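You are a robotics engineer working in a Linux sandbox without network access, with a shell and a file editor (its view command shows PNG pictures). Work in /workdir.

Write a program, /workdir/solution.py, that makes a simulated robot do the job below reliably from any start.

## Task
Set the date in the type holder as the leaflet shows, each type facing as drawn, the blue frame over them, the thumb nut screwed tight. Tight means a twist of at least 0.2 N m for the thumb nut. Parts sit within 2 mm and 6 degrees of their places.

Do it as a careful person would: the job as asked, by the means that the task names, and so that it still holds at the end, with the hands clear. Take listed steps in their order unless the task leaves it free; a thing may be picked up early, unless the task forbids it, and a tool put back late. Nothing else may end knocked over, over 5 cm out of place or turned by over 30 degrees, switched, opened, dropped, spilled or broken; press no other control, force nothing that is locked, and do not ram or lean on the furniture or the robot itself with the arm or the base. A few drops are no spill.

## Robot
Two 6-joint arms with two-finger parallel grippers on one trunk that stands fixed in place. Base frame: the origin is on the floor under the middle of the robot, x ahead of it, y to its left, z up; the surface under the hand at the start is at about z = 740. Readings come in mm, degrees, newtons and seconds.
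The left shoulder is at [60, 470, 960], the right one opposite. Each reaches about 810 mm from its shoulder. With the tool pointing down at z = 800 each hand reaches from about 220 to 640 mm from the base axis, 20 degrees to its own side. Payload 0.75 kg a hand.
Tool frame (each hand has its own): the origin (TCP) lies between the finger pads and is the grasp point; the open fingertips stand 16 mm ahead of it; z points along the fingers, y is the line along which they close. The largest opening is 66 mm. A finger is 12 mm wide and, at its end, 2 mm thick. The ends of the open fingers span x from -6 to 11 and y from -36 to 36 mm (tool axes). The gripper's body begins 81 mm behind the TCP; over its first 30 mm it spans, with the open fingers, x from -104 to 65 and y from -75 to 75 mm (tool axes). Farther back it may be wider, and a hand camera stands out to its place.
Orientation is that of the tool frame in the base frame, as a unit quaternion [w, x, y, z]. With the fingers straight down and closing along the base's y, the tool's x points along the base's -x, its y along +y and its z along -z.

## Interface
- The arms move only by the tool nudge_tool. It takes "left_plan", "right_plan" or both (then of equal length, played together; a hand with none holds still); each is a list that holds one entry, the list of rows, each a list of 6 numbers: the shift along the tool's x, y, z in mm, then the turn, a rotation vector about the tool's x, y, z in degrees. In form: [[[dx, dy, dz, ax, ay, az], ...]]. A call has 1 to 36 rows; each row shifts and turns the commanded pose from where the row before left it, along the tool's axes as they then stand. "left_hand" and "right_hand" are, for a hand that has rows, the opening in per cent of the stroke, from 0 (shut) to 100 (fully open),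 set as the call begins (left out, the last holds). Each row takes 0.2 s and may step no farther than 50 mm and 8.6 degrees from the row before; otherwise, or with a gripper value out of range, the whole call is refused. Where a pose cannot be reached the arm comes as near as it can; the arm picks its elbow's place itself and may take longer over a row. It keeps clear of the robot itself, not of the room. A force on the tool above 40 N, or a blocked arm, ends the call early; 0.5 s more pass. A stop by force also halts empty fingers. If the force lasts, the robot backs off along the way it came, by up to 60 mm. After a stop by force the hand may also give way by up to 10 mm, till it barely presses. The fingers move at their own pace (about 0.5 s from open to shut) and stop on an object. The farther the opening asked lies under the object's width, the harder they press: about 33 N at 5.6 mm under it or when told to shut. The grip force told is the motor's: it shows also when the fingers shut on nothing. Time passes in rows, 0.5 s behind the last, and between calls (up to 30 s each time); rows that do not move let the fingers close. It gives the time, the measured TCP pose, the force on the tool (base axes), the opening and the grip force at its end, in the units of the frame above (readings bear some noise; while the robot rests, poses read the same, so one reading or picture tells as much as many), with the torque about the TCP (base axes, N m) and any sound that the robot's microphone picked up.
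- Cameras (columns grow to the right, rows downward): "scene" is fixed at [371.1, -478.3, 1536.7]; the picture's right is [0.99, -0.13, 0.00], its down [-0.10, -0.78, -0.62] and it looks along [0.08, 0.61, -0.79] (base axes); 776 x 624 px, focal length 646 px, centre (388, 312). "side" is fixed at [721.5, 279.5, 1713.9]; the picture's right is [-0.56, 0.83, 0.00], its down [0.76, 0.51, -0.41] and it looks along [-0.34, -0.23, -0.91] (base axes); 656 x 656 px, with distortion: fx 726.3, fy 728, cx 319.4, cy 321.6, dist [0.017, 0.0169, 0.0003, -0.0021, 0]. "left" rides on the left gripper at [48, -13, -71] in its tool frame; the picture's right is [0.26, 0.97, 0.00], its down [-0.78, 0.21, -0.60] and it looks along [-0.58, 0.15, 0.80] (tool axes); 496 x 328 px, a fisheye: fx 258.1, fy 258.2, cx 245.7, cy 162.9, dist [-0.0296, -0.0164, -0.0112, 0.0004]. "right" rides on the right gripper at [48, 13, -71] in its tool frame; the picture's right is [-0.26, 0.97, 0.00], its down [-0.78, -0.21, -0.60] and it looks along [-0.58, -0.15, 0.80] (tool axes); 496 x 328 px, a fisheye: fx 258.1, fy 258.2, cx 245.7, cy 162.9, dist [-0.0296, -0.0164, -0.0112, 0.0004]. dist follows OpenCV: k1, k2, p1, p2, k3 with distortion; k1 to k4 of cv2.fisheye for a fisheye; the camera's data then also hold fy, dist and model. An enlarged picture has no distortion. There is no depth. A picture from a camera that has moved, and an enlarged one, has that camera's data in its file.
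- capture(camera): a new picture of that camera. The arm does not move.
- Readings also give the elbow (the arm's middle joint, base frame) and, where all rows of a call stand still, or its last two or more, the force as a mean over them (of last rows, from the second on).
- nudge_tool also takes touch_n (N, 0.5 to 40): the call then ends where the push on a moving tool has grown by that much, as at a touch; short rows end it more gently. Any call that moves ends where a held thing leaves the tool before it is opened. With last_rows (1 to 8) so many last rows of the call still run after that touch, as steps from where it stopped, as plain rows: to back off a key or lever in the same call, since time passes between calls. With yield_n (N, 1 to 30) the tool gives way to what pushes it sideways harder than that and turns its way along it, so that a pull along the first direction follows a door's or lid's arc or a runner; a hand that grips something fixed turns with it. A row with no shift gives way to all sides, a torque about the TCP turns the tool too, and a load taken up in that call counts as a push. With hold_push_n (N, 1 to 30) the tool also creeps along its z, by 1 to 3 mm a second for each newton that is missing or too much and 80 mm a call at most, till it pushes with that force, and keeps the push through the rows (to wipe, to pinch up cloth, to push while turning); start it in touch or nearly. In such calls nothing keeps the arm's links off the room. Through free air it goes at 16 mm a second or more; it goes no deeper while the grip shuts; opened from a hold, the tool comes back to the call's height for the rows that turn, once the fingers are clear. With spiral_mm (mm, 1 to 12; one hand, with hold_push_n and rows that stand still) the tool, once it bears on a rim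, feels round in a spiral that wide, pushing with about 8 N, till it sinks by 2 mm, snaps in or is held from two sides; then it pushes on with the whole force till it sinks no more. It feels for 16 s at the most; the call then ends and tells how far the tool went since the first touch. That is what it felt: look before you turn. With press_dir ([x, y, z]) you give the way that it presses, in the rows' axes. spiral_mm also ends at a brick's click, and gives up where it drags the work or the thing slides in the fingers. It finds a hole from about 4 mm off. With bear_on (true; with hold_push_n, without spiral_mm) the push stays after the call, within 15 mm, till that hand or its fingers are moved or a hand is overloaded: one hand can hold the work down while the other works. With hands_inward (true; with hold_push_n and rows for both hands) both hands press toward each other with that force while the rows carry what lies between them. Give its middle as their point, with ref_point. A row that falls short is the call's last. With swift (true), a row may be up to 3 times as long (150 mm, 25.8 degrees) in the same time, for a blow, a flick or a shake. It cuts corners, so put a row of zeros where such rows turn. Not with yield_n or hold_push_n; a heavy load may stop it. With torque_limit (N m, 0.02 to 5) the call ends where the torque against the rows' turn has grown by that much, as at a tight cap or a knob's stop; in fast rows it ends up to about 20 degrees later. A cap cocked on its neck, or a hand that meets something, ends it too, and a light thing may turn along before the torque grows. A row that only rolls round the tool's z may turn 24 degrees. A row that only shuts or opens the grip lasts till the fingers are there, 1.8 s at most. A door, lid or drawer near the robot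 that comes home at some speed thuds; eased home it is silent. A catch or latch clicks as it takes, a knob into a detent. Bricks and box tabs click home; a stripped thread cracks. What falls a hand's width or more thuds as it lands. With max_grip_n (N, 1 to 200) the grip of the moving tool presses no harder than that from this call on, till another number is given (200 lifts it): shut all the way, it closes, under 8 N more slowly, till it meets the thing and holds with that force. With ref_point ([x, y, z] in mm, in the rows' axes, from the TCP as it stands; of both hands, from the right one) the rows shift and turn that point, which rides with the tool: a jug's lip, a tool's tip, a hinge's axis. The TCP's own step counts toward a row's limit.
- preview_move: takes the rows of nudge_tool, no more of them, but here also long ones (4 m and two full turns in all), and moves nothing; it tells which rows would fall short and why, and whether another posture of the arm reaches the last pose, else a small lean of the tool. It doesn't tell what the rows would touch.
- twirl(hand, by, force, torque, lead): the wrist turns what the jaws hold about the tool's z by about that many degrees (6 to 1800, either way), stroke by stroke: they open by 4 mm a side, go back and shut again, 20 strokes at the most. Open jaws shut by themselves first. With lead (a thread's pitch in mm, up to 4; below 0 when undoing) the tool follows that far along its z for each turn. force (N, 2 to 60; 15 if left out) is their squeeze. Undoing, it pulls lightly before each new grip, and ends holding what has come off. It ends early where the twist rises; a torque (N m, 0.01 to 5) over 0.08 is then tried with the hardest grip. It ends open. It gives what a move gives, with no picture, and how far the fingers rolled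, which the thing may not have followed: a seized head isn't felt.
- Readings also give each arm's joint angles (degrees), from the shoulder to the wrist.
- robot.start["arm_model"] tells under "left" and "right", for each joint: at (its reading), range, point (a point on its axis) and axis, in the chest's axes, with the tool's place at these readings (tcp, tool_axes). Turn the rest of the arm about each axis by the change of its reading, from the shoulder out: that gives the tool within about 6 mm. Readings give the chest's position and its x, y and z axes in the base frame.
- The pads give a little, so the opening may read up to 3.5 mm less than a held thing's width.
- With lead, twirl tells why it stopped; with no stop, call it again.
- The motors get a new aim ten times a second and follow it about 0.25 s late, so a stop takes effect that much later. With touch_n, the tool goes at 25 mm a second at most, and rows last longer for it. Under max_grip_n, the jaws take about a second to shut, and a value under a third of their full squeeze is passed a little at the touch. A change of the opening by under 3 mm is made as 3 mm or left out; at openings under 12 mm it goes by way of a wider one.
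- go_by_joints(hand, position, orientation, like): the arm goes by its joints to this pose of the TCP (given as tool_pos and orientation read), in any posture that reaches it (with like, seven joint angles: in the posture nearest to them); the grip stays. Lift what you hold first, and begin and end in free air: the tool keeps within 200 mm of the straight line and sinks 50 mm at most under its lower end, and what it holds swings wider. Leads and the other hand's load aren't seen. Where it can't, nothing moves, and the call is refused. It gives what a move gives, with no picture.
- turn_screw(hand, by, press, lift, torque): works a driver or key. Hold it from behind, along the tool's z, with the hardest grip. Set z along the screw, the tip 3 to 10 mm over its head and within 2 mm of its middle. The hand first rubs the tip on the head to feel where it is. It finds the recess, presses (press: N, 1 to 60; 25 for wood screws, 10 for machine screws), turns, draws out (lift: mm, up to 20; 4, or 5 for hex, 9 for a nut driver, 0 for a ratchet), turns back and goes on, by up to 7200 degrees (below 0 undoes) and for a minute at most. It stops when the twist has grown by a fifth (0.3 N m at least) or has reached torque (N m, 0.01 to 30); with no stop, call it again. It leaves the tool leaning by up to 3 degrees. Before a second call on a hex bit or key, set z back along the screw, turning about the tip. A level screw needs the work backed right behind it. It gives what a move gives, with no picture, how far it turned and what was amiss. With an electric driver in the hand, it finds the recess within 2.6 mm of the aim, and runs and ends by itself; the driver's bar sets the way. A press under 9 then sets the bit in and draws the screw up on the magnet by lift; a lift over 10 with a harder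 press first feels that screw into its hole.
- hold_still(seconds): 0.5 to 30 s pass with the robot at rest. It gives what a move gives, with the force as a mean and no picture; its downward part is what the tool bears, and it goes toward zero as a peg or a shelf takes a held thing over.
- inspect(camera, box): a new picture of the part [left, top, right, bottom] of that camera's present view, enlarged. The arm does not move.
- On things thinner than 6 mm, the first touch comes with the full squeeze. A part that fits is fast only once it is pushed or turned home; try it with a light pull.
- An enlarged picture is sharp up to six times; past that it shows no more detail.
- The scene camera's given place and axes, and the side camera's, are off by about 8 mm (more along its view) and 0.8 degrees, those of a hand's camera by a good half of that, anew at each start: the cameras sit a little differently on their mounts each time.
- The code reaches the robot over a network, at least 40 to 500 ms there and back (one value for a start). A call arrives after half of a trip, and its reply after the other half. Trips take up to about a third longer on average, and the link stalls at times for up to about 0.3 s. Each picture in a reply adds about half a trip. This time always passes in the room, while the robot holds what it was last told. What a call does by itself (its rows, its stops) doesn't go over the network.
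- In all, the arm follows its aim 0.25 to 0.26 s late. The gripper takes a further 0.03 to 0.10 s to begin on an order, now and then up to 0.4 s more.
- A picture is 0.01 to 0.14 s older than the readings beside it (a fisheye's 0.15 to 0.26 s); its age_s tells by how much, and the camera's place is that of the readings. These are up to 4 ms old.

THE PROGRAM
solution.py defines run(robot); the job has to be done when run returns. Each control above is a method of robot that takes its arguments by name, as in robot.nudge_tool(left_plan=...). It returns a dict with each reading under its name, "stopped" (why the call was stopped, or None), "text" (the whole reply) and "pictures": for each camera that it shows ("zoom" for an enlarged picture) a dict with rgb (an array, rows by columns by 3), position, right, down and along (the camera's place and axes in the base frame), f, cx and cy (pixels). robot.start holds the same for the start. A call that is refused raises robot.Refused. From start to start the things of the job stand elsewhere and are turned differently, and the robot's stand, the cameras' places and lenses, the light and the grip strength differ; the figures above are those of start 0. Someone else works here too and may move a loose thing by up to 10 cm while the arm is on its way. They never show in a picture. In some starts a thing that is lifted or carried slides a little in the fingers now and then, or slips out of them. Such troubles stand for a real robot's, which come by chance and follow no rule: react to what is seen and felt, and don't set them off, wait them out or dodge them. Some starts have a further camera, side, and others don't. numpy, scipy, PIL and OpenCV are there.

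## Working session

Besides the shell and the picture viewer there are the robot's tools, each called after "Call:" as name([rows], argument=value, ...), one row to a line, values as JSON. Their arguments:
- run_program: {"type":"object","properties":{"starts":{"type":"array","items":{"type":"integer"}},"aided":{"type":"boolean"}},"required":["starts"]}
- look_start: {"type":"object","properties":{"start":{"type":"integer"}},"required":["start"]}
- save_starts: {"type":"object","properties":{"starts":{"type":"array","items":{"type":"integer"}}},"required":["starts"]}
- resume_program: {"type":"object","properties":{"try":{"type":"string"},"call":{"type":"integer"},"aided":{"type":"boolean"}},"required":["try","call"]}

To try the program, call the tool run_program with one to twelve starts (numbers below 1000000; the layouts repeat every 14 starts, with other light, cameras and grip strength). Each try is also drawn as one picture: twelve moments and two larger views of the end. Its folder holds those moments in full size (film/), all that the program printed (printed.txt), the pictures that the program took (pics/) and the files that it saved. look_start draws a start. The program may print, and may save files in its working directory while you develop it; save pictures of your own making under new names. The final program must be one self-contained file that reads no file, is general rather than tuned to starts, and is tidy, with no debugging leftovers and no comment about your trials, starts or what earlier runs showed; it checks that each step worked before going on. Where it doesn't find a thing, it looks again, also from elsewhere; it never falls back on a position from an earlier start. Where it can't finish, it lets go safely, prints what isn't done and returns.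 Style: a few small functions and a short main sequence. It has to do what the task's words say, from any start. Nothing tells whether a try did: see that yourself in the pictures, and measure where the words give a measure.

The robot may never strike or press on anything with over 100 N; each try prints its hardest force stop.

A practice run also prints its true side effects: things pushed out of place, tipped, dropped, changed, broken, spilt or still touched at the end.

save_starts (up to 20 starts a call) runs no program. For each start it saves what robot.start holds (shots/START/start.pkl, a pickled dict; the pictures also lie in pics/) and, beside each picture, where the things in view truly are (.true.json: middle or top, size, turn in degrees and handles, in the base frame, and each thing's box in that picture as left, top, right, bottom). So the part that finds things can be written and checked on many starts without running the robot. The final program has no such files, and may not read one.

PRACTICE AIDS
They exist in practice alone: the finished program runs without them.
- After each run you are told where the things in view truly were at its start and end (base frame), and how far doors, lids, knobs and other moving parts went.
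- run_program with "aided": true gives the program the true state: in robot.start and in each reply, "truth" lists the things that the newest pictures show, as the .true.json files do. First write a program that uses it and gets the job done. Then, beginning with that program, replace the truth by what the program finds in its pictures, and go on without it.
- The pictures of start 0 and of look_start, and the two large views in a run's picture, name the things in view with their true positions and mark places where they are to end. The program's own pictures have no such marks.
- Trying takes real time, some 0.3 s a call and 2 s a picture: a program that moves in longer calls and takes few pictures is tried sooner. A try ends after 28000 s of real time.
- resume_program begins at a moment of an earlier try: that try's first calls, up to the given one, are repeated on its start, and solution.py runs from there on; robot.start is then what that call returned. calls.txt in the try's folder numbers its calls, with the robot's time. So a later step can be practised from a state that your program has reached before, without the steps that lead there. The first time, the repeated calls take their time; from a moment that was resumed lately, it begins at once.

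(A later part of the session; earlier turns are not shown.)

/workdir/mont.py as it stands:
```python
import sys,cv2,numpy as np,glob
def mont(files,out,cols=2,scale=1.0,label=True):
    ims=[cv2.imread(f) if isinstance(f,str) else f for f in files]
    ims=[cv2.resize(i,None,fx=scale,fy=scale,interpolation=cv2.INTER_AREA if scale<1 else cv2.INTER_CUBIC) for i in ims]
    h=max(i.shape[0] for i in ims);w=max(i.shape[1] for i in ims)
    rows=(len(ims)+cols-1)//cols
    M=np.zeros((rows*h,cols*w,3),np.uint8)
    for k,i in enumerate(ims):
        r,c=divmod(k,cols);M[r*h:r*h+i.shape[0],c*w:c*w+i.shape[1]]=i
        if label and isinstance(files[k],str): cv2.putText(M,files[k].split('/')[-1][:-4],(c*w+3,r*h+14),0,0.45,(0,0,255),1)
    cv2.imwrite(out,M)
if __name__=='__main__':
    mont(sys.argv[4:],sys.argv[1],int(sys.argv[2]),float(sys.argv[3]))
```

Call:
run_program(starts=[0], aided=true)

```text
start 0: the program ran to its end; ended at 33 s after 42 calls; force stops 0; side effects: none; picture: runs/003_start0/film.png
truly, at the start (base frame, mm): type holder middle [415.0, 55.0, 761.0], turned 174.0 degrees; figure one type middle [605.0, -212.0, 755.0], turned -118.0 degrees; letter kay type middle [422.0, -40.0, 755.0], turned 62.0 degrees; figure two type middle [591.0, -92.0, 755.0], turned 170.0 degrees; figure seven type middle [472.0, 137.0, 755.0], turned 54.0 degrees; figure two type middle [335.0, -227.0, 755.0], turned -83.0 degrees; blue clamp frame middle [455.0, 361.0, 758.0], turned -74.0 degrees; thumb nut middle [604.0, 59.0, 746.0], turned -75.0 degrees; figure five type middle [476.0, -76.0, 763.0], turned -90.0 degrees; frame rest middle [455.0, 361.0, 748.0], turned -74.0 degrees; type board middle [505.0, -145.0, 744.0], turned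 -90.0 degrees; figure three type middle [534.0, -145.0, 763.0], turned -90.0 degrees
truly, at the end (base frame, mm): type holder middle [415.0, 55.0, 761.0], turned 174.0 degrees; figure one type middle [605.0, -212.0, 755.0], turned -118.0 degrees; letter kay type middle [422.0, -40.0, 755.0], turned 62.0 degrees; figure two type middle [591.0, -92.0, 755.0], turned 170.0 degrees; figure seven type middle [472.0, 137.0, 755.0], turned 54.0 degrees; figure two type middle [335.0, -227.0, 755.0], turned -83.0 degrees; blue clamp frame middle [455.0, 361.0, 758.0], turned -74.0 degrees; thumb nut middle [604.0, 59.0, 746.0], turned -75.0 degrees; type board middle [505.0, -145.0, 744.0], turned -90.0 degrees; figure five type middle [476.0, -76.0, 763.0], turned -90.0 degrees; figure three type middle [534.0, -145.0, 763.0], turned -90.0 degrees; frame rest middle [455.0, 361.0, 748.0], turned -74.0 degrees
.003] [2.8, 2.8, 2.4] None []
[0, 0, -1] 27.2 [380.9, -156.0, 879.5] [-0.004, -0.003, 1.0, -0.004] [0.4, 0.3, 1.1] None []
[0, 0, -1] 28.0 [380.7, -156.0, 879.5] [-0.005, -0.004, 1.0, -0.004] [0.7, 3.4, 0.4] None []
[0, 0, -1] 28.8 [379.9, -157.0, 879.4] [-0.007, -0.004, 1.0, -0.006] [-1.2, -1.0, -0.6] None []
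[0, 0, -1] 29.6 [379.4, -157.4, 879.4] [-0.008, -0.004, 1.0, -0.008] [-1.5, -0.6, -0.8] None []
[0, 0, -1] 30.4 [379.3, -157.7, 879.7] [-0.009, -0.004, 1.0, -0.008] [0.3, 2.0, -0.9] None []
16.747066020965576
time_s: 32.0
left_tool_pos: [298.3, 190.8, 1079.8]
left_orientation: [-0.007, 0.001, 1.0, 0.006]
left_contact_force: [1.1, -1.0, 0.1]
left_mean force: [0.48, -0.17, 0.05]
left_ft_torque: [0.02, 0.0, 0.03]
left_finger_gap: 65.9
left_grip_force: 0.1
left_joint angles: [49.4, 2.3, 0.0, 83.5, 0.2, 95.3, 49.3]
left_elbow: [106.9, 416.0, 1256.9]
right_tool_pos: [379.4, -157.7, 879.7]
right_orientation: [-0.009, -0.004, 1.0, -0.008]
right_contact_force: [-0.3, 1.3, -0.5]
right_mean force: [0.08, 0.98, -0.81]
right_ft_torque: [0.03, -0.05, -0.07]
right_finger_gap: 65.9
right_grip_force: 0.0
right_joint angles: [44.3, 24.9, 0.0, 90.4, 0.1, 66.2, 43.9]
right_elbow: [189.1, -344.2, 1207.0]
chest position: [-0.0, -0.1, 960.1]
chest axes: [[1.0, 0.0, 0.0], [0.0, 1.0, 0.0], [0.0, 0.0, 1.0]]
right hand would fall short: row 1 (row 1: the arm is stretched; short by 323.0 mm and 0.0 degrees; no clear posture reaches the last pose from here)
taken
3.74 times; it has an f, cx and cy of its own {'position': array([ 332.4, -144. ,  951.6]), 'right': array([ 0.2506,  0.9679, -0.0194]), 'down': array([ 0.7864, -0.1919,  0.5873]), 'along': array([ 0.5647, -0.1624, -0.8092]), 'f': 964.7, 'cx': 186.0, 'cy': 544.9, 'age_s': 0.232, 'rgb': (496, 496, 3)}
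time_s: 33.3
left_tool_pos: [298.3, 190.8, 1079.8]
left_orientation: [-0.007, 0.001, 1.0, 0.006]
left_contact_force: [0.1, -0.1, -0.2]
left_ft_torque: [0.03, 0.01, -0.01]
left_finger_gap: 65.9
left_grip_force: 0.1
left_joint angles: [49.4, 2.3, 0.0, 83.5, 0.2, 95.3, 49.3]
left_elbow: [106.9, 416.0, 1256.9]
right_tool_pos: [398.9, -200.5, 886.8]
right_orientation: [-0.011, 0.001, 1.0, -0.01]
right_contact_force: [7.4, 5.6, -1.7]
right_ft_torque: [0.08, -0.04, -0.12]
right_finger_gap: 65.9
right_grip_force: 0.1
right_joint angles: [38.5, 22.1, 0.0, 93.4, -0.1, 66.2, 38.6]
right_elbow: [191.0, -365.0, 1216.0]
chest position: [-0.0, -0.1, 960.1]
chest axes: [[1.0, 0.0, 0.0], [0.0, 1.0, 0.0], [0.0, 0.0, 1.0]]
19.792067766189575
```

```bash
cd /workdir; cut -c1-260 runs/003_start0/printed.txt | head -75; python3 mont.py v/a.png 2 1.5 runs/003_start0/pics/00[12]*.png
```

```text
[{'name': 'type holder', 'centre': [415.0, 55.0, 761.0], 'size': [273.0, 48.0, 41.0], 'yaw': 174.0, 'tilt': 0, 'foot_top_z': [740.0, 781.0]}, {'name': 'figure one type', 'centre': [605.0, -212.0, 755.0], 'size': [16.0, 28.0, 31.0], 'yaw': -118.0, 'tilt': 0, 'f
time_s: 0.8
left_tool_pos: [298.5, 190.4, 1080.1]
left_orientation: [-0.006, 0.001, 1.0, 0.006]
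left_contact_force: [1.2, -2.5, 1.1]
left_mean force: [1.78, -1.98, 1.86]
left_ft_torque: [0.1, 0.04, 0.0]
left_finger_gap: 65.9
left_grip_force: 0.0
left_joint angles: [49.5, 2.4, 0.0, 83.3, 0.1, 95.4, 49.3]
left_elbow: [107.0, 414.9, 1256.9]
right_tool_pos: [283.2, -54.3, 1080.7]
right_orientation: [-0.004, -0.004, 1.0, -0.009]
right_contact_force: [2.6, 6.9, 5.4]
right_mean force: [3.19, 6.0, 3.82]
right_ft_torque: [-0.07, -0.01, -0.03]
right_finger_gap: 65.9
right_grip_force: 0.1
right_joint angles: [61.7, 26.2, 0.0, 48.8, 0.0, 106.1, 61.3]
right_elbow: [147.9, -306.0, 1202.9]
right joints allow a turn about the tool's z of: [110.0, -230.0]
chest position: [-0.0, -0.1, 960.1]
chest axes: [[1.0, 0.0, 0.0], [0.0, 1.0, 0.0], [0.0, 0.0, 1.0]]
dict_keys(['stopped', 'text', 'time_s', 'left_tool_pos', 'left_orientation', 'left_contact_force', 'left_mean force', 'left_ft_torque', 'left_finger_gap', 'left_grip_force', 'left_joint angles', 'left_elbow', 'right_tool_pos', 'right_orientation', 'right_conta
zero 0.8 [283.2, -54.3, 1080.7] [-0.004, -0.004, 1.0, -0.009] [2.6, 6.9, 5.4] None []
zero 1.6 [283.2, -54.3, 1080.6] [-0.004, -0.004, 1.0, -0.009] [4.2, 6.7, 4.5] None []
zero 2.4 [283.2, -54.4, 1080.6] [-0.004, -0.004, 1.0, -0.009] [3.6, 7.0, 4.2] None []
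zero 3.2 [283.2, -54.4, 1080.5] [-0.004, -0.004, 1.0, -0.009] [4.2, 5.3, 3.7] None []
down 4.8 [382.2, -156.4, 886.9] [-0.002, -0.002, 1.0, -0.002] [0.5, 2.0, 3.0] None []
zero 5.6 [382.3, -156.3, 886.0] [-0.002, -0.002, 1.0, -0.002] [0.6, 0.9, 3.9] None []
zero 6.4 [382.2, -156.3, 885.8] [-0.003, -0.002, 1.0, -0.002] [1.1, 1.2, 3.1] None []
[1, 0, 0] 7.2 [382.1, -156.4, 885.6] [-0.003, -0.002, 1.0, -0.002] [1.3, 0.9, 1.7] None []
[1, 0, 0] 8.0 [380.9, -157.6, 884.5] [-0.004, -0.002, 1.0, -0.004] [2.9, 2.4, 1.8] None []
[1, 0, 0] 8.8 [379.9, -158.1, 883.4] [-0.005, -0.002, 1.0, -0.005] [3.0, 2.4, -0.7] None []
[1, 0, 0] 9.6 [379.7, -158.3, 883.0] [-0.005, -0.002, 1.0, -0.005] [3.8, 3.3, 2.0] None []
[1, 0, 0] 10.4 [378.5, -158.7, 882.1] [-0.007, -0.004, 1.0, -0.006] [5.1, 4.0, 0.8] None []
[-1, 0, 0] 11.2 [378.5, -158.7, 882.0] [-0.007, -0.004, 1.0, -0.006] [0.6, 0.2, -0.1] None []
[-1, 0, 0] 12.0 [378.1, -159.0, 882.0] [-0.008, -0.004, 1.0, -0.007] [-2.9, -3.7, -0.3] None []
[-1, 0, 0] 12.8 [378.1, -159.0, 882.1] [-0.008, -0.004, 1.0, -0.007] [-4.0, -3.4, 0.2] None []
[-1, 0, 0] 13.6 [378.0, -159.1, 882.2] [-0.008, -0.004, 1.0, -0.008] [-5.3, -5.9, -0.6] None []
[-1, 0, 0] 14.4 [378.2, -158.9, 882.5] [-0.008, -0.004, 1.0, -0.008] [-6.8, -4.8, 0.2] None []
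[0, 1, 0] 15.2 [378.7, -157.7, 882.3] [-0.008, -0.004, 1.0, -0.007] [-6.3, -5.7, -0.2] None []
[0, 1, 0] 16.0 [379.1, -157.3, 882.2] [-0.008, -0.004, 1.0, -0.007] [-6.5, -6.0, -0.6] None []
[0, 1, 0] 16.8 [379.6, -157.1, 883.3] [-0.007, -0.004, 1.0, -0.007] [-6.0, -6.6, 0.6] None []
[0, 1, 0] 17.6 [380.2, -156.5, 883.4] [-0.007, -0.004, 1.0, -0.007] [-5.6, -5.5, -0.9] None []
[0, 1, 0] 18.4 [380.9, -155.6, 883.2] [-0.007, -0.003, 1.0, -0.006] [-5.9, -6.3, 0.2] None []
[0, -1, 0] 19.2 [381.0, -155.4, 883.2] [-0.007, -0.003, 1.0, -0.006] [-4.8, -5.2, -0.3] None []
[0, -1, 0] 20.0 [381.3, -155.1, 883.2] [-0.006, -0.003, 1.0, -0.005] [-1.3, -2.4, 0.6] None []
[0, -1, 0] 20.8 [381.3, -155.0, 883.4] [-0.006, -0.003, 1.0, -0.005] [-1.4, 0.1, 0.0] None []
[0, -1, 0] 21.6 [381.3, -155.1, 883.4] [-0.006, -0.003, 1.0, -0.005] [1.9, 1.8, 1.8] None []
[0, -1, 0] 22.4 [381.3, -155.1, 883.2] [-0.006, -0.003, 1.0, -0.005] [4.2, 4.2, 1.1] None []
[0, 0, 1] 23.2 [380.8, -155.6, 882.2] [-0.007, -0.004, 1.0, -0.006] [3.7, 4.5, 1.5] None []
[0, 0, 1] 24.0 [380.7, -155.8, 881.1] [-0.006, -0.004, 1.0, -0.005] [3.8, 4.3, 2.0] None []
[0, 0, 1] 24.8 [380.8, -156.1, 880.2] [-0.006, -0.004, 1.0, -0.005] [3.0, 3.5, 1.5] None []
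[0, 0, 1] 25.6 [380.9, -156.1, 880.1] [-0.005, -0.004, 1.0, -0.005] [2.1, 1.8, 1.5] None []
[0, 0, 1] 26.4 [381.3, -155.6, 879.7] [-0.004, -0.003, 1.0, -0.003] [2.8, 2.8, 2.4] None []
[0, 0, -1] 27.2 [380.9, -156.0, 879.5] [-0.004, -0.003, 1.0, -0.004] [0.4, 0.3, 1.1] None []
[0, 0, -1] 28.0 [380.7, -156.0, 879.5] [-0.005, -0.004, 1.0, -0.004] [0.7, 3.4, 0.4] None []
[0, 0, -1] 28.8 [379.9, -157.0, 879.4] [-0.007, -0.004, 1.0, -0.006] [-1.2, -1.0, -0.6] None []
[0, 0, -1] 29.6 [379.4, -157.4, 879.4] [-0.008, -0.004, 1.0, -0.008] [-1.5, -0.6, -0.8] None []
[0, 0, -1] 30.4 [379.3, -157.7, 879.7] [-0.009, -0.004, 1.0, -0.008] [0.3, 2.0, -0.9] None []
16.747066020965576
time_s: 32.0
left_tool_pos: [298.3, 190.8, 1079.8]
left_orientation: [-0.007, 0.001, 1.0, 0.006]
left_contact_force: [1.1, -1.0, 0.1]
left_mean force: [0.48, -0.17, 0.05]
left_ft_torque: [0.02, 0.0, 0.03]
left_finger_gap: 65.9
left_grip_force: 0.1
left_joint angles: [49.4, 2.3, 0.0, 83.5, 0.2, 95.3, 49.3]
left_elbow: [106.9, 416.0, 1256.9]
right_tool_pos: [379.4, -157.7, 879.7]
right_orientation: [-0.009, -0.004, 1.0, -0.008][ WARN:0@0.009] global loadsave.cpp:275 findDecoder imread_('runs/003_start0/pics/00[12]*.png'): can't open/read file: check file path/integrity
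Traceback (most recent call last):
  File "/workdir/mont.py", line 13, in <module>
    mont(sys.argv[4:],sys.argv[1],int(sys.argv[2]),float(sys.argv[3]))
    ~~~~^^^^^^^^^^^^^^^^^^^^^^^^^^^^^^^^^^^^^^^^^^^^^^^^^^^^^^^^^^^^^^
  File "/workdir/mont.py", line 4, in mont
    ims=[cv2.resize(i,None,fx=scale,fy=scale,interpolation=cv2.INTER_AREA if scale<1 else cv2.INTER_CUBIC) for i in ims]
         ~~~~~~~~~~^^^^^^^^^^^^^^^^^^^^^^^^^^^^^^^^^^^^^^^^^^^^^^^^^^^^^^^^^^^^^^^^^^^^^^^^^^^^^^^^^^^^^^^
cv2.error: OpenCV(4.12.0) /io/opencv/modules/imgproc/src/resize.cpp:4208: error: (-215:Assertion failed) !ssize.empty() in function 'resize'
```

View /workdir/v/a.png

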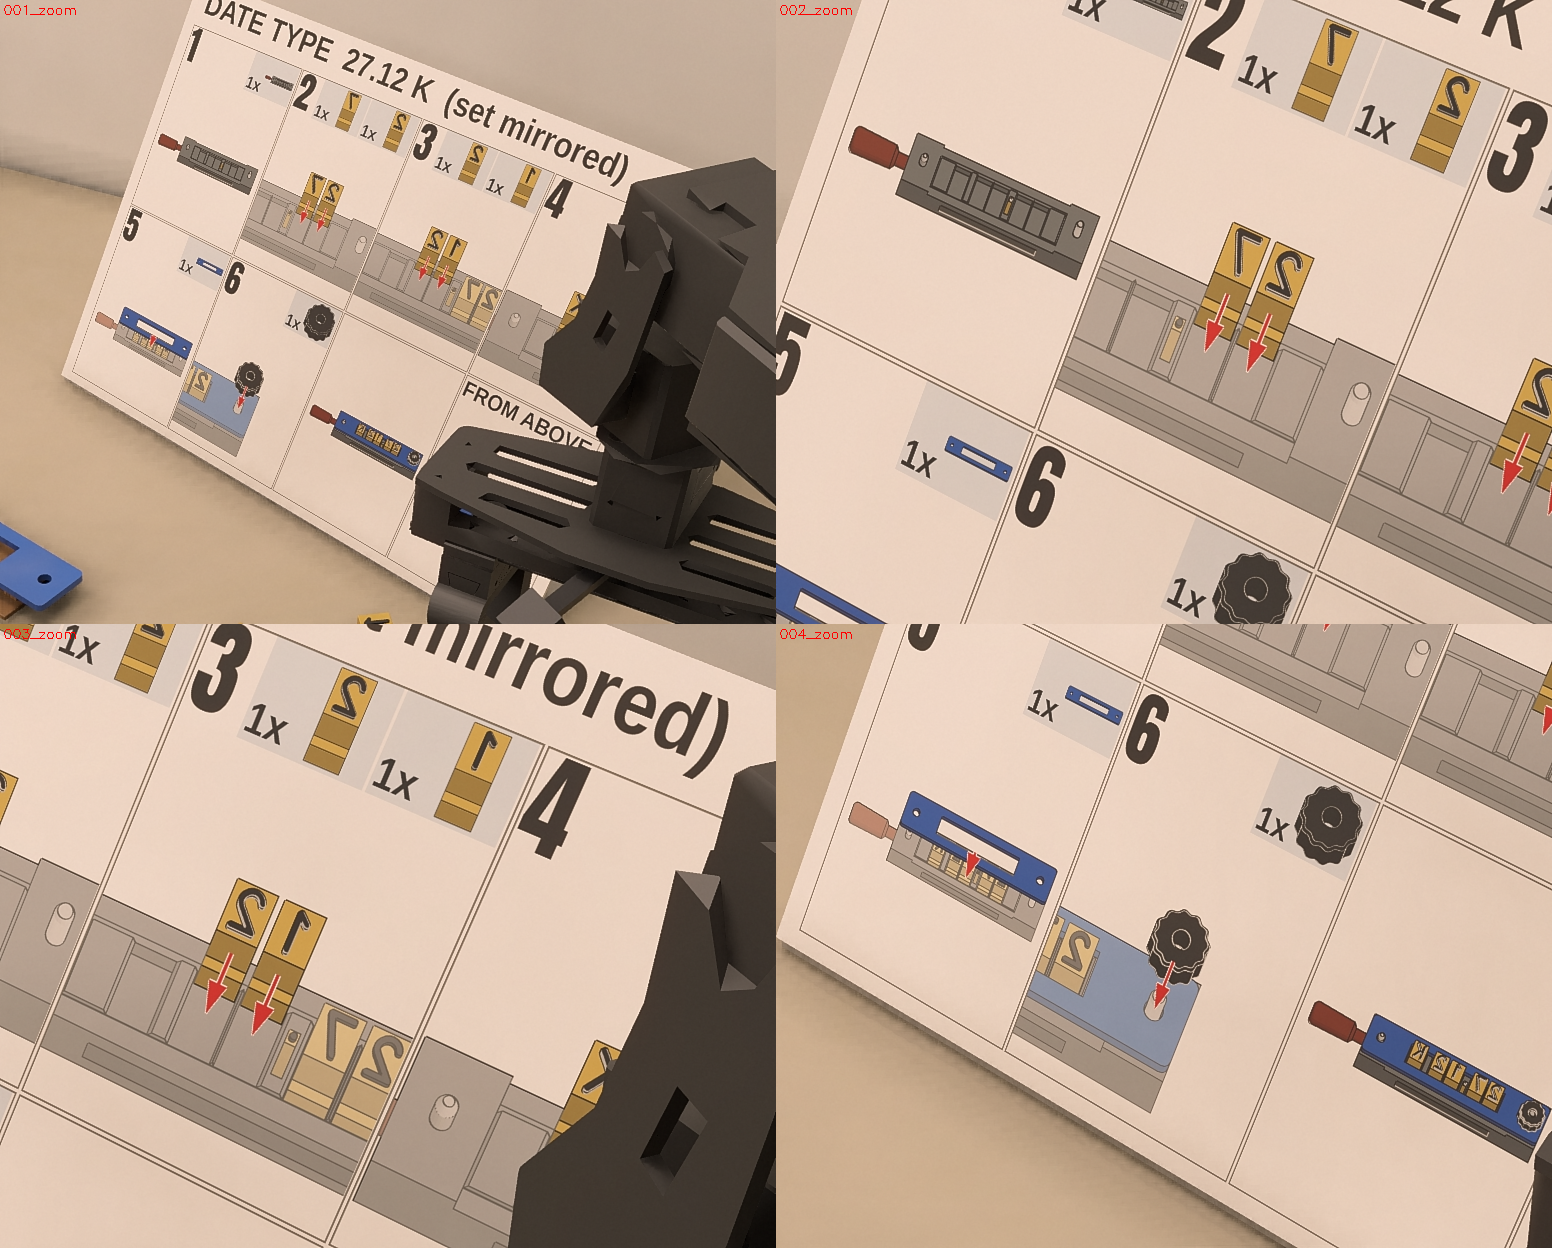

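```bash
cd /workdir; mkdir -p dev; cat > dev/kin.py <<'E'
import numpy as np
from scipy.spatial.transform import Rotation as Rot
def rv(v): return Rot.from_rotvec(np.radians(v)).as_matrix()
def Rx(a): return rv([a,0,0])
def Ry(a): return rv([0,a,0])
def Rz(a): return rv([0,0,a])
def pose(R=np.eye(3),p=(0,0,0)):
    T=np.eye(4);T[:3,:3]=R;T[:3,3]=p;return T
def inv(T): return pose(T[:3,:3].T,-T[:3,:3].T@T[:3,3])
def vec6(T): return np.r_[T[:3,3],np.degrees(Rot.from_matrix(T[:3,:3]).as_rotvec())]
def from6(v): return pose(rv(v[3:]),v[:3])
SH={'left':np.array([60.,470,960]),'right':np.array([60.,-470,960])}
L1=np.hypot(300,60);OFF=np.degrees(np.arctan2(60,300));L2=300.;L3=199.8
LO=np.array([-175,-104,2,-175,-105,-175.]);HI=np.array([175,70,178,175,126,175.])
# internal joints: yaw, shoulder, elbow, roll, pitch, roll (right arm's signs); left arm mirrors yaw and rolls
def fk(hand,q,pts=False):
    R=Rz(q[0]);e=SH[hand]+R@Ry(q[1]+OFF)@[0,0,L1]
    R=R@Ry(q[1]+q[2]);w=e+R@[0,0,L2]
    R=R@Rz(q[3])@Ry(q[4])@Rz(q[5])
    T=pose(R,w+R[:,2]*L3)
    return (T,e,w) if pts else T
def ik(hand,T):
    w=T[:3,3]-T[:3,2]*L3-SH[hand];d=np.linalg.norm(w)
    if d>L1+L2-0.01 or d<50: return None
    q0=np.degrees(np.arctan2(w[1],w[0]))
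    a=np.degrees(np.arctan2(np.hypot(w[0],w[1]),w[2])-np.arccos((L1**2+d*d-L2**2)/(2*L1*d)))
    b=180-np.degrees(np.arccos((L1**2+L2**2-d*d)/(2*L1*L2)))
    q1=a-OFF;q2=b+OFF
    M=(Rz(q0)@Ry(q1+q2)).T@T[:3,:3]
    return np.r_[q0,q1,q2,np.degrees([np.arctan2(M[1,2],M[0,2]),np.arccos(np.clip(M[2,2],-1,1)),np.arctan2(M[2,1],-M[2,0])])]
def tool(r,h):
    w,x,y,z=r[h+'_orientation'];return pose(Rot.from_quat([x,y,z,w]).as_matrix(),r[h+'_tool_pos'])
def campose(p): 
    R=np.array([p['right'],p['down'],p['along']]).T;u,_,vt=np.linalg.svd(R);return pose(u@vt,p['position'])
def down(p,yaw=0,tilt=0): return pose(Rz(yaw)@Ry(180-tilt),p)
def quat(T):
    x,y,z,w=Rot.from_matrix(T[:3,:3]).as_quat();return [float(w),float(x),float(y),float(z)]
SIGN={'right':np.array([1,1,1,1,1,1.]),'left':np.array([-1,1,1,-1,1,-1.])}
class Arm:
    def __init__(s,robot,h):
        s.robot=robot;s.h=h;s.r=robot.start;s.cmd=tool(s.r,h);s.log=[]
    def go(s,T):
        q=ik(s.h,T)*SIGN[s.h]
        s.r=s.robot.go_by_joints(hand=s.h,position=T[:3,3].tolist(),orientation=quat(T),like=np.insert(q,2,0).tolist());s.cmd=T.copy();s.log.append(([T],s.r));return s.r
    def path(s,Ts,**kw):
        rows=[];c=s.cmd
        for T in Ts: rows.append(vec6(inv(c)@T).tolist());c=T
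        if 'grip' in kw: kw[s.h+'_hand']=kw.pop('grip')
        for k in range(0,len(rows),36):
            s.r=s.robot.nudge_tool(**{s.h+'_plan':[rows[k:k+36]]},**kw)
            if s.r['stopped']: print('STOP',s.r['stopped']);break
        s.cmd=c.copy();s.log.append((Ts,s.r));return s.r
    def line(s,T,mm=30,deg=7,**kw):
        d=vec6(inv(s.cmd)@T);n=max(1,int(np.ceil(max(np.linalg.norm(d[:3])/mm,np.linalg.norm(d[3:])/deg))))
        return s.path([s.cmd@from6(d*(k+1)/n) for k in range(n)],**kw)
    @property
    def T(s): return tool(s.r,s.h)
E
python3 -c "
import sys;sys.path.insert(0,'dev')
from kin import *
import pickle
for s in (0,5,9):
  d=pickle.load(open(f'shots/{s}/start.pkl','rb'))
  for h in ('left','right'):
    print(h,np.round(ik(h,tool(d,h)),2),d['arm_model'][h]['at'], np.round(vec6(inv(tool(d,h))@campose(d['pictures'][h])),2))
"
cat > solution.py <<'E'
import sys;sys.path.insert(0,'/workdir/dev')
from kin import *
import pickle
def run(robot):
    L=Arm(robot,'left');R=Arm(robot,'right');out=[]
    def shot(h,box):
        r=robot.inspect(camera=h,box=box);out.append((h,r['pictures']['zoom']));print(len(out),h,box,r['text'])
    R.go(down([300,-420,1000],0))
    H=np.array([415,55,761.]);ax=Rz(174)[:,0]
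    for off,yaw,tilt,z in ((20,-6,0,850),(20,-96,0,850),(20,-96,-25,850),(80,-96,-10,830),(-50,-96,-10,830),(20,84,0,850),(80,-186,-20,840),(20,-6,-25,830)):
        T=down(np.r_[(H+ax*off)[:2],z],yaw,tilt)@pose(p=[-25,0,0])
        print(np.round(ik('left',T)))
        L.line(pose(p=[0,0,40])@L.cmd) if len(out) else None
        L.go(pose(p=[0,0,40])@T);L.line(T)
        shot('left',[100,0,400,300]);shot('left',[170,40,330,200])
    r=robot.capture(camera='left')
    pickle.dump(out,open('out.pkl','wb'))
E
```

```text
left [-49.49   2.36  83.33  -0.1   95.61 -49.38] [49.47, 2.41, 0.0, 83.29, 0.11, 95.54, 49.32] [ 48.61 -12.46 -70.44 -31.22 -24.14  72.48]
right [ 6.1760e+01  2.6100e+01  4.8910e+01 -4.0000e-02  1.0628e+02  6.1290e+01] [61.73, 26.22, 0.0, 48.76, 0.03, 106.36, 61.29] [ 48.01  12.75 -71.49 -25.68 -33.41 100.92]
left [-1.877e+01  1.288e+01  8.656e+01 -8.000e-02  8.186e+01 -1.876e+01] [18.8, 13.02, 0.0, 86.4, 0.06, 81.93, 18.71] [ 47.67 -12.17 -70.74 -31.22 -23.99  72.53]
right [5.355e+01 2.393e+01 6.535e+01 3.000e-02 9.203e+01 5.310e+01] [53.53, 23.94, 0.0, 65.39, 0.06, 91.95, 53.04] [ 48.    12.69 -71.37 -25.76 -33.36 100.92]
left [-5.112e+01  1.248e+01  7.763e+01  3.000e-02  9.119e+01 -5.089e+01] [51.11, 12.56, 0.0, 77.54, 0.02, 91.2, 50.83] [ 47.84 -13.22 -70.58 -31.11 -24.08  72.45]
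right [ 3.446e+01  1.250e+01  8.569e+01 -2.000e-02  8.321e+01  3.412e+01] [34.45, 12.52, 0.0, 85.7, 0.0, 83.12, 34.13] [ 48.25  12.68 -71.23 -25.76 -33.48 100.86]
```

Call:
run_program(starts=[0], aided=true)

```text
start 0: the program crashed; ended at 9 s after 10 calls; force stops 0; side effects: none; picture: runs/004_start0/film.png
truly, at the start (base frame, mm): type holder middle [415.0, 55.0, 761.0], turned 174.0 degrees; figure one type middle [605.0, -212.0, 755.0], turned -118.0 degrees; letter kay type middle [422.0, -40.0, 755.0], turned 62.0 degrees; figure two type middle [591.0, -92.0, 755.0], turned 170.0 degrees; figure seven type middle [472.0, 137.0, 755.0], turned 54.0 degrees; figure two type middle [335.0, -227.0, 755.0], turned -83.0 degrees; blue clamp frame middle [455.0, 361.0, 758.0], turned -74.0 degrees; thumb nut middle [604.0, 59.0, 746.0], turned -75.0 degrees; figure five type middle [476.0, -76.0, 763.0], turned -90.0 degrees; frame rest middle [455.0, 361.0, 748.0], turned -74.0 degrees; type board middle [505.0, -145.0, 744.0], turned -90.0 degrees; figure three type middle [534.0, -145.0, 763.0], turned -90.0 degrees
truly, at the end (base frame, mm): type holder middle [415.0, 55.0, 761.0], turned 174.0 degrees; figure one type middle [605.0, -212.0, 755.0], turned -118.0 degrees; letter kay type middle [422.0, -40.0, 755.0], turned 62.0 degrees; figure two type middle [591.0, -92.0, 755.0], turned 170.0 degrees; figure seven type middle [472.0, 137.0, 755.0], turned 54.0 degrees; figure two type middle [335.0, -227.0, 755.0], turned -83.0 degrees; blue clamp frame middle [455.0, 361.0, 758.0], turned -74.0 degrees; thumb nut middle [604.0, 59.0, 746.0], turned -75.0 degrees; figure five type middle [476.0, -76.0, 763.0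], turned -90.0 degrees; type board middle [505.0, -145.0, 744.0], turned -90.0 degrees; figure three type middle [534.0, -145.0, 763.0], turned -90.0 degrees; frame rest middle [455.0, 361.0, 748.0], turned -74.0 degrees; date type leaflet middle [784.0, 116.0, 873.0], turned -76.0 degrees
[-49.  46.  58.   0.  76. -43.]
1 left [100, 0, 400, 300] 1.14 times; it has an f, cx and cy of its own
2 left [170, 40, 330, 200] 2.72 times; it has an f, cx and cy of its own
[-53.  46.  58.  -0.  76.  43.]
3 left [100, 0, 400, 300] 1.14 times; it has an f, cx and cy of its own
4 left [170, 40, 330, 200] 2.72 times; it has an f, cx and cy of its own
AttributeError: 'NoneType' object has no attribute 'rint'

The above exception was the direct cause of the following exception:

Traceback (most recent call last):
  File "solution.py", line 12, in run
    print(np.round(ik('left',T)))
          ~~~~~~~~^^^^^^^^^^^^^^
TypeError: loop of ufunc does not support argument 0 of type NoneType which has no callable rint method
```

```bash
cd /workdir; cat > solution.py <<'E'
import sys;sys.path.insert(0,'/workdir/dev')
from kin import *
import pickle
def run(robot):
    L=Arm(robot,'left');R=Arm(robot,'right');out=[]
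    def shot(h,box):
        r=robot.inspect(camera=h,box=box);out.append((h,r['pictures']['zoom']));print(len(out),h,box,r['text'])
    R.go(down([300,-420,1000],0))
    H=np.array([415,55,761.]);ax=Rz(174)[:,0]
    for off,yaw,tilt,z in ((20,-6,0,850),(20,-96,0,850),(20,-96,20,830),(80,-96,-10,830),(-50,-96,0,830),(20,84,0,850),(80,-186,-20,840),(20,-6,-20,830)):
        T=down(np.r_[(H+ax*off)[:2],z],yaw,tilt)@pose(p=[-15,0,0])
        if ik('left',pose(p=[0,0,40])@T) is None: print('skip');continue
        print(np.round(ik('left',T)))
        L.line(pose(p=[0,0,40])@L.cmd) if len(out) else None
        try: L.go(pose(p=[0,0,40])@T);L.line(T)
        except robot.Refused as e: print(e);continue
        shot('left',[100,0,400,300]);shot('left',[170,40,330,200])
    L.line(pose(p=[0,0,40])@L.cmd)
    L.go(down([400,250,950],0))
    for g in (100,50,30,0):
        L.path([L.cmd]*4,grip=g); print(g,L.r['left_finger_gap']); shot('left',[100,30,400,328]); 
    r=robot.capture(camera='left')
    pickle.dump(out,open('out.pkl','wb'))
E
```

```text
(no output)
```

Call:
run_program(starts=[0], aided=true)

```text
start 0: the program ran to its end; ended at 47 s after 51 calls; force stops 0; side effects: none; picture: runs/005_start0/film.png
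truly, at the start (base frame, mm): type holder middle [415.0, 55.0, 761.0], turned 174.0 degrees; figure one type middle [605.0, -212.0, 755.0], turned -118.0 degrees; letter kay type middle [422.0, -40.0, 755.0], turned 62.0 degrees; figure two type middle [591.0, -92.0, 755.0], turned 170.0 degrees; figure seven type middle [472.0, 137.0, 755.0], turned 54.0 degrees; figure two type middle [335.0, -227.0, 755.0], turned -83.0 degrees; blue clamp frame middle [455.0, 361.0, 758.0], turned -74.0 degrees; thumb nut middle [604.0, 59.0, 746.0], turned -75.0 degrees; figure five type middle [476.0, -76.0, 763.0], turned -90.0 degrees; frame rest middle [455.0, 361.0, 748.0], turned -74.0 degrees; type board middle [505.0, -145.0, 744.0], turned -90.0 degrees; figure three type middle [534.0, -145.0, 763.0], turned -90.0 degrees
truly, at the end (base frame, mm): type holder middle [415.0, 55.0, 761.0], turned 174.0 degrees; figure one type middle [605.0, -212.0, 755.0], turned -118.0 degrees; letter kay type middle [422.0, -40.0, 755.0], turned 62.0 degrees; figure two type middle [591.0, -92.0, 755.0], turned 170.0 degrees; figure seven type middle [472.0, 137.0, 755.0], turned 54.0 degrees; figure two type middle [335.0, -227.0, 755.0], turned -83.0 degrees; blue clamp frame middle [455.0, 361.0, 758.0], turned -74.0 degrees; thumb nut middle [604.0, 59.0, 746.0], turned -75.0 degrees; frame rest middle [455.0, 361.0, 748.0], turned -74.0 degrees; figure five type middle [476.0, -76.0, 763.0], turned -90.0 degrees; date type leaflet middle [784.0, 116.0, 873.0], turned -76.0 degrees; blue dosing cup middle [515.0, 620.0, 758.0], turned -90.0 degrees; type board middle [505.0, -145.0, 744.0], turned -90.0 degrees; figure three type middle [534.0, -145.0, 763.0], turned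 -90.0 degrees; steel hopper middle [625.0, 600.0, 786.0], turned -90.0 degrees
[-50.  45.  61.   0.  74. -44.]
1 left [100, 0, 400, 300] 1.14 times; it has an f, cx and cy of its own
2 left [170, 40, 330, 200] 2.72 times; it has an f, cx and cy of its own
[-52.  45.  61.  -0.  74.  44.]
3 left [100, 0, 400, 300] 1.14 times; it has an f, cx and cy of its own
4 left [170, 40, 330, 200] 2.72 times; it has an f, cx and cy of its own
[-46.  37.  80. -20.  51.  60.]
5 left [100, 0, 400, 300] 1.14 times; it has an f, cx and cy of its own
6 left [170, 40, 330, 200] 2.72 times; it has an f, cx and cy of its own
[-59.  44.  68.   6.  76.  35.]
7 left [100, 0, 400, 300] 1.14 times; it has an f, cx and cy of its own
8 left [170, 40, 330, 200] 2.72 times; it has an f, cx and cy of its own
[-47.  62.  31.  -0.  87.  49.]
9 left [100, 0, 400, 300] 1.14 times; it has an f, cx and cy of its own
10 left [170, 40, 330, 200] 2.72 times; it has an f, cx and cy of its own
[ -50.   40.   70.    0.   70. -134.]
11 left [100, 0, 400, 300] 1.14 times; it has an f, cx and cy of its own
12 left [170, 40, 330, 200] 2.72 times; it has an f, cx and cy of its own
[-64.  29.  96.  24.  47. 107.]
13 left [100, 0, 400, 300] 1.14 times; it has an f, cx and cy of its own
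14 left [170, 40, 330, 200] 2.72 times; it has an f, cx and cy of its own
[-45.  63.  33. -13. 100. -40.]
15 left [100, 0, 400, 300] 1.14 times; it has an f, cx and cy of its own
16 left [170, 40, 330, 200] 2.72 times; it has an f, cx and cy of its own
100 65.9
17 left [100, 30, 400, 328] 1.13 times; it has an f, cx and cy of its own
50 33.0
18 left [100, 30, 400, 328] 1.13 times; it has an f, cx and cy of its own
30 19.9
19 left [100, 30, 400, 328] 1.13 times; it has an f, cx and cy of its own
0 0.0
20 left [100, 30, 400, 328] 1.13 times; it has an f, cx and cy of its own
```

```bash
cd /workdir; d=$(ls -d runs/* | tail -1); echo $d; python3 mont.py v/a.png 4 1 $(ls $d/pics/*zoom.png | head -12);python3 mont.py v/b.png 4 1 $(ls $d/pics/*zoom.png | tail -8)
```

```text
runs/005_start0
```

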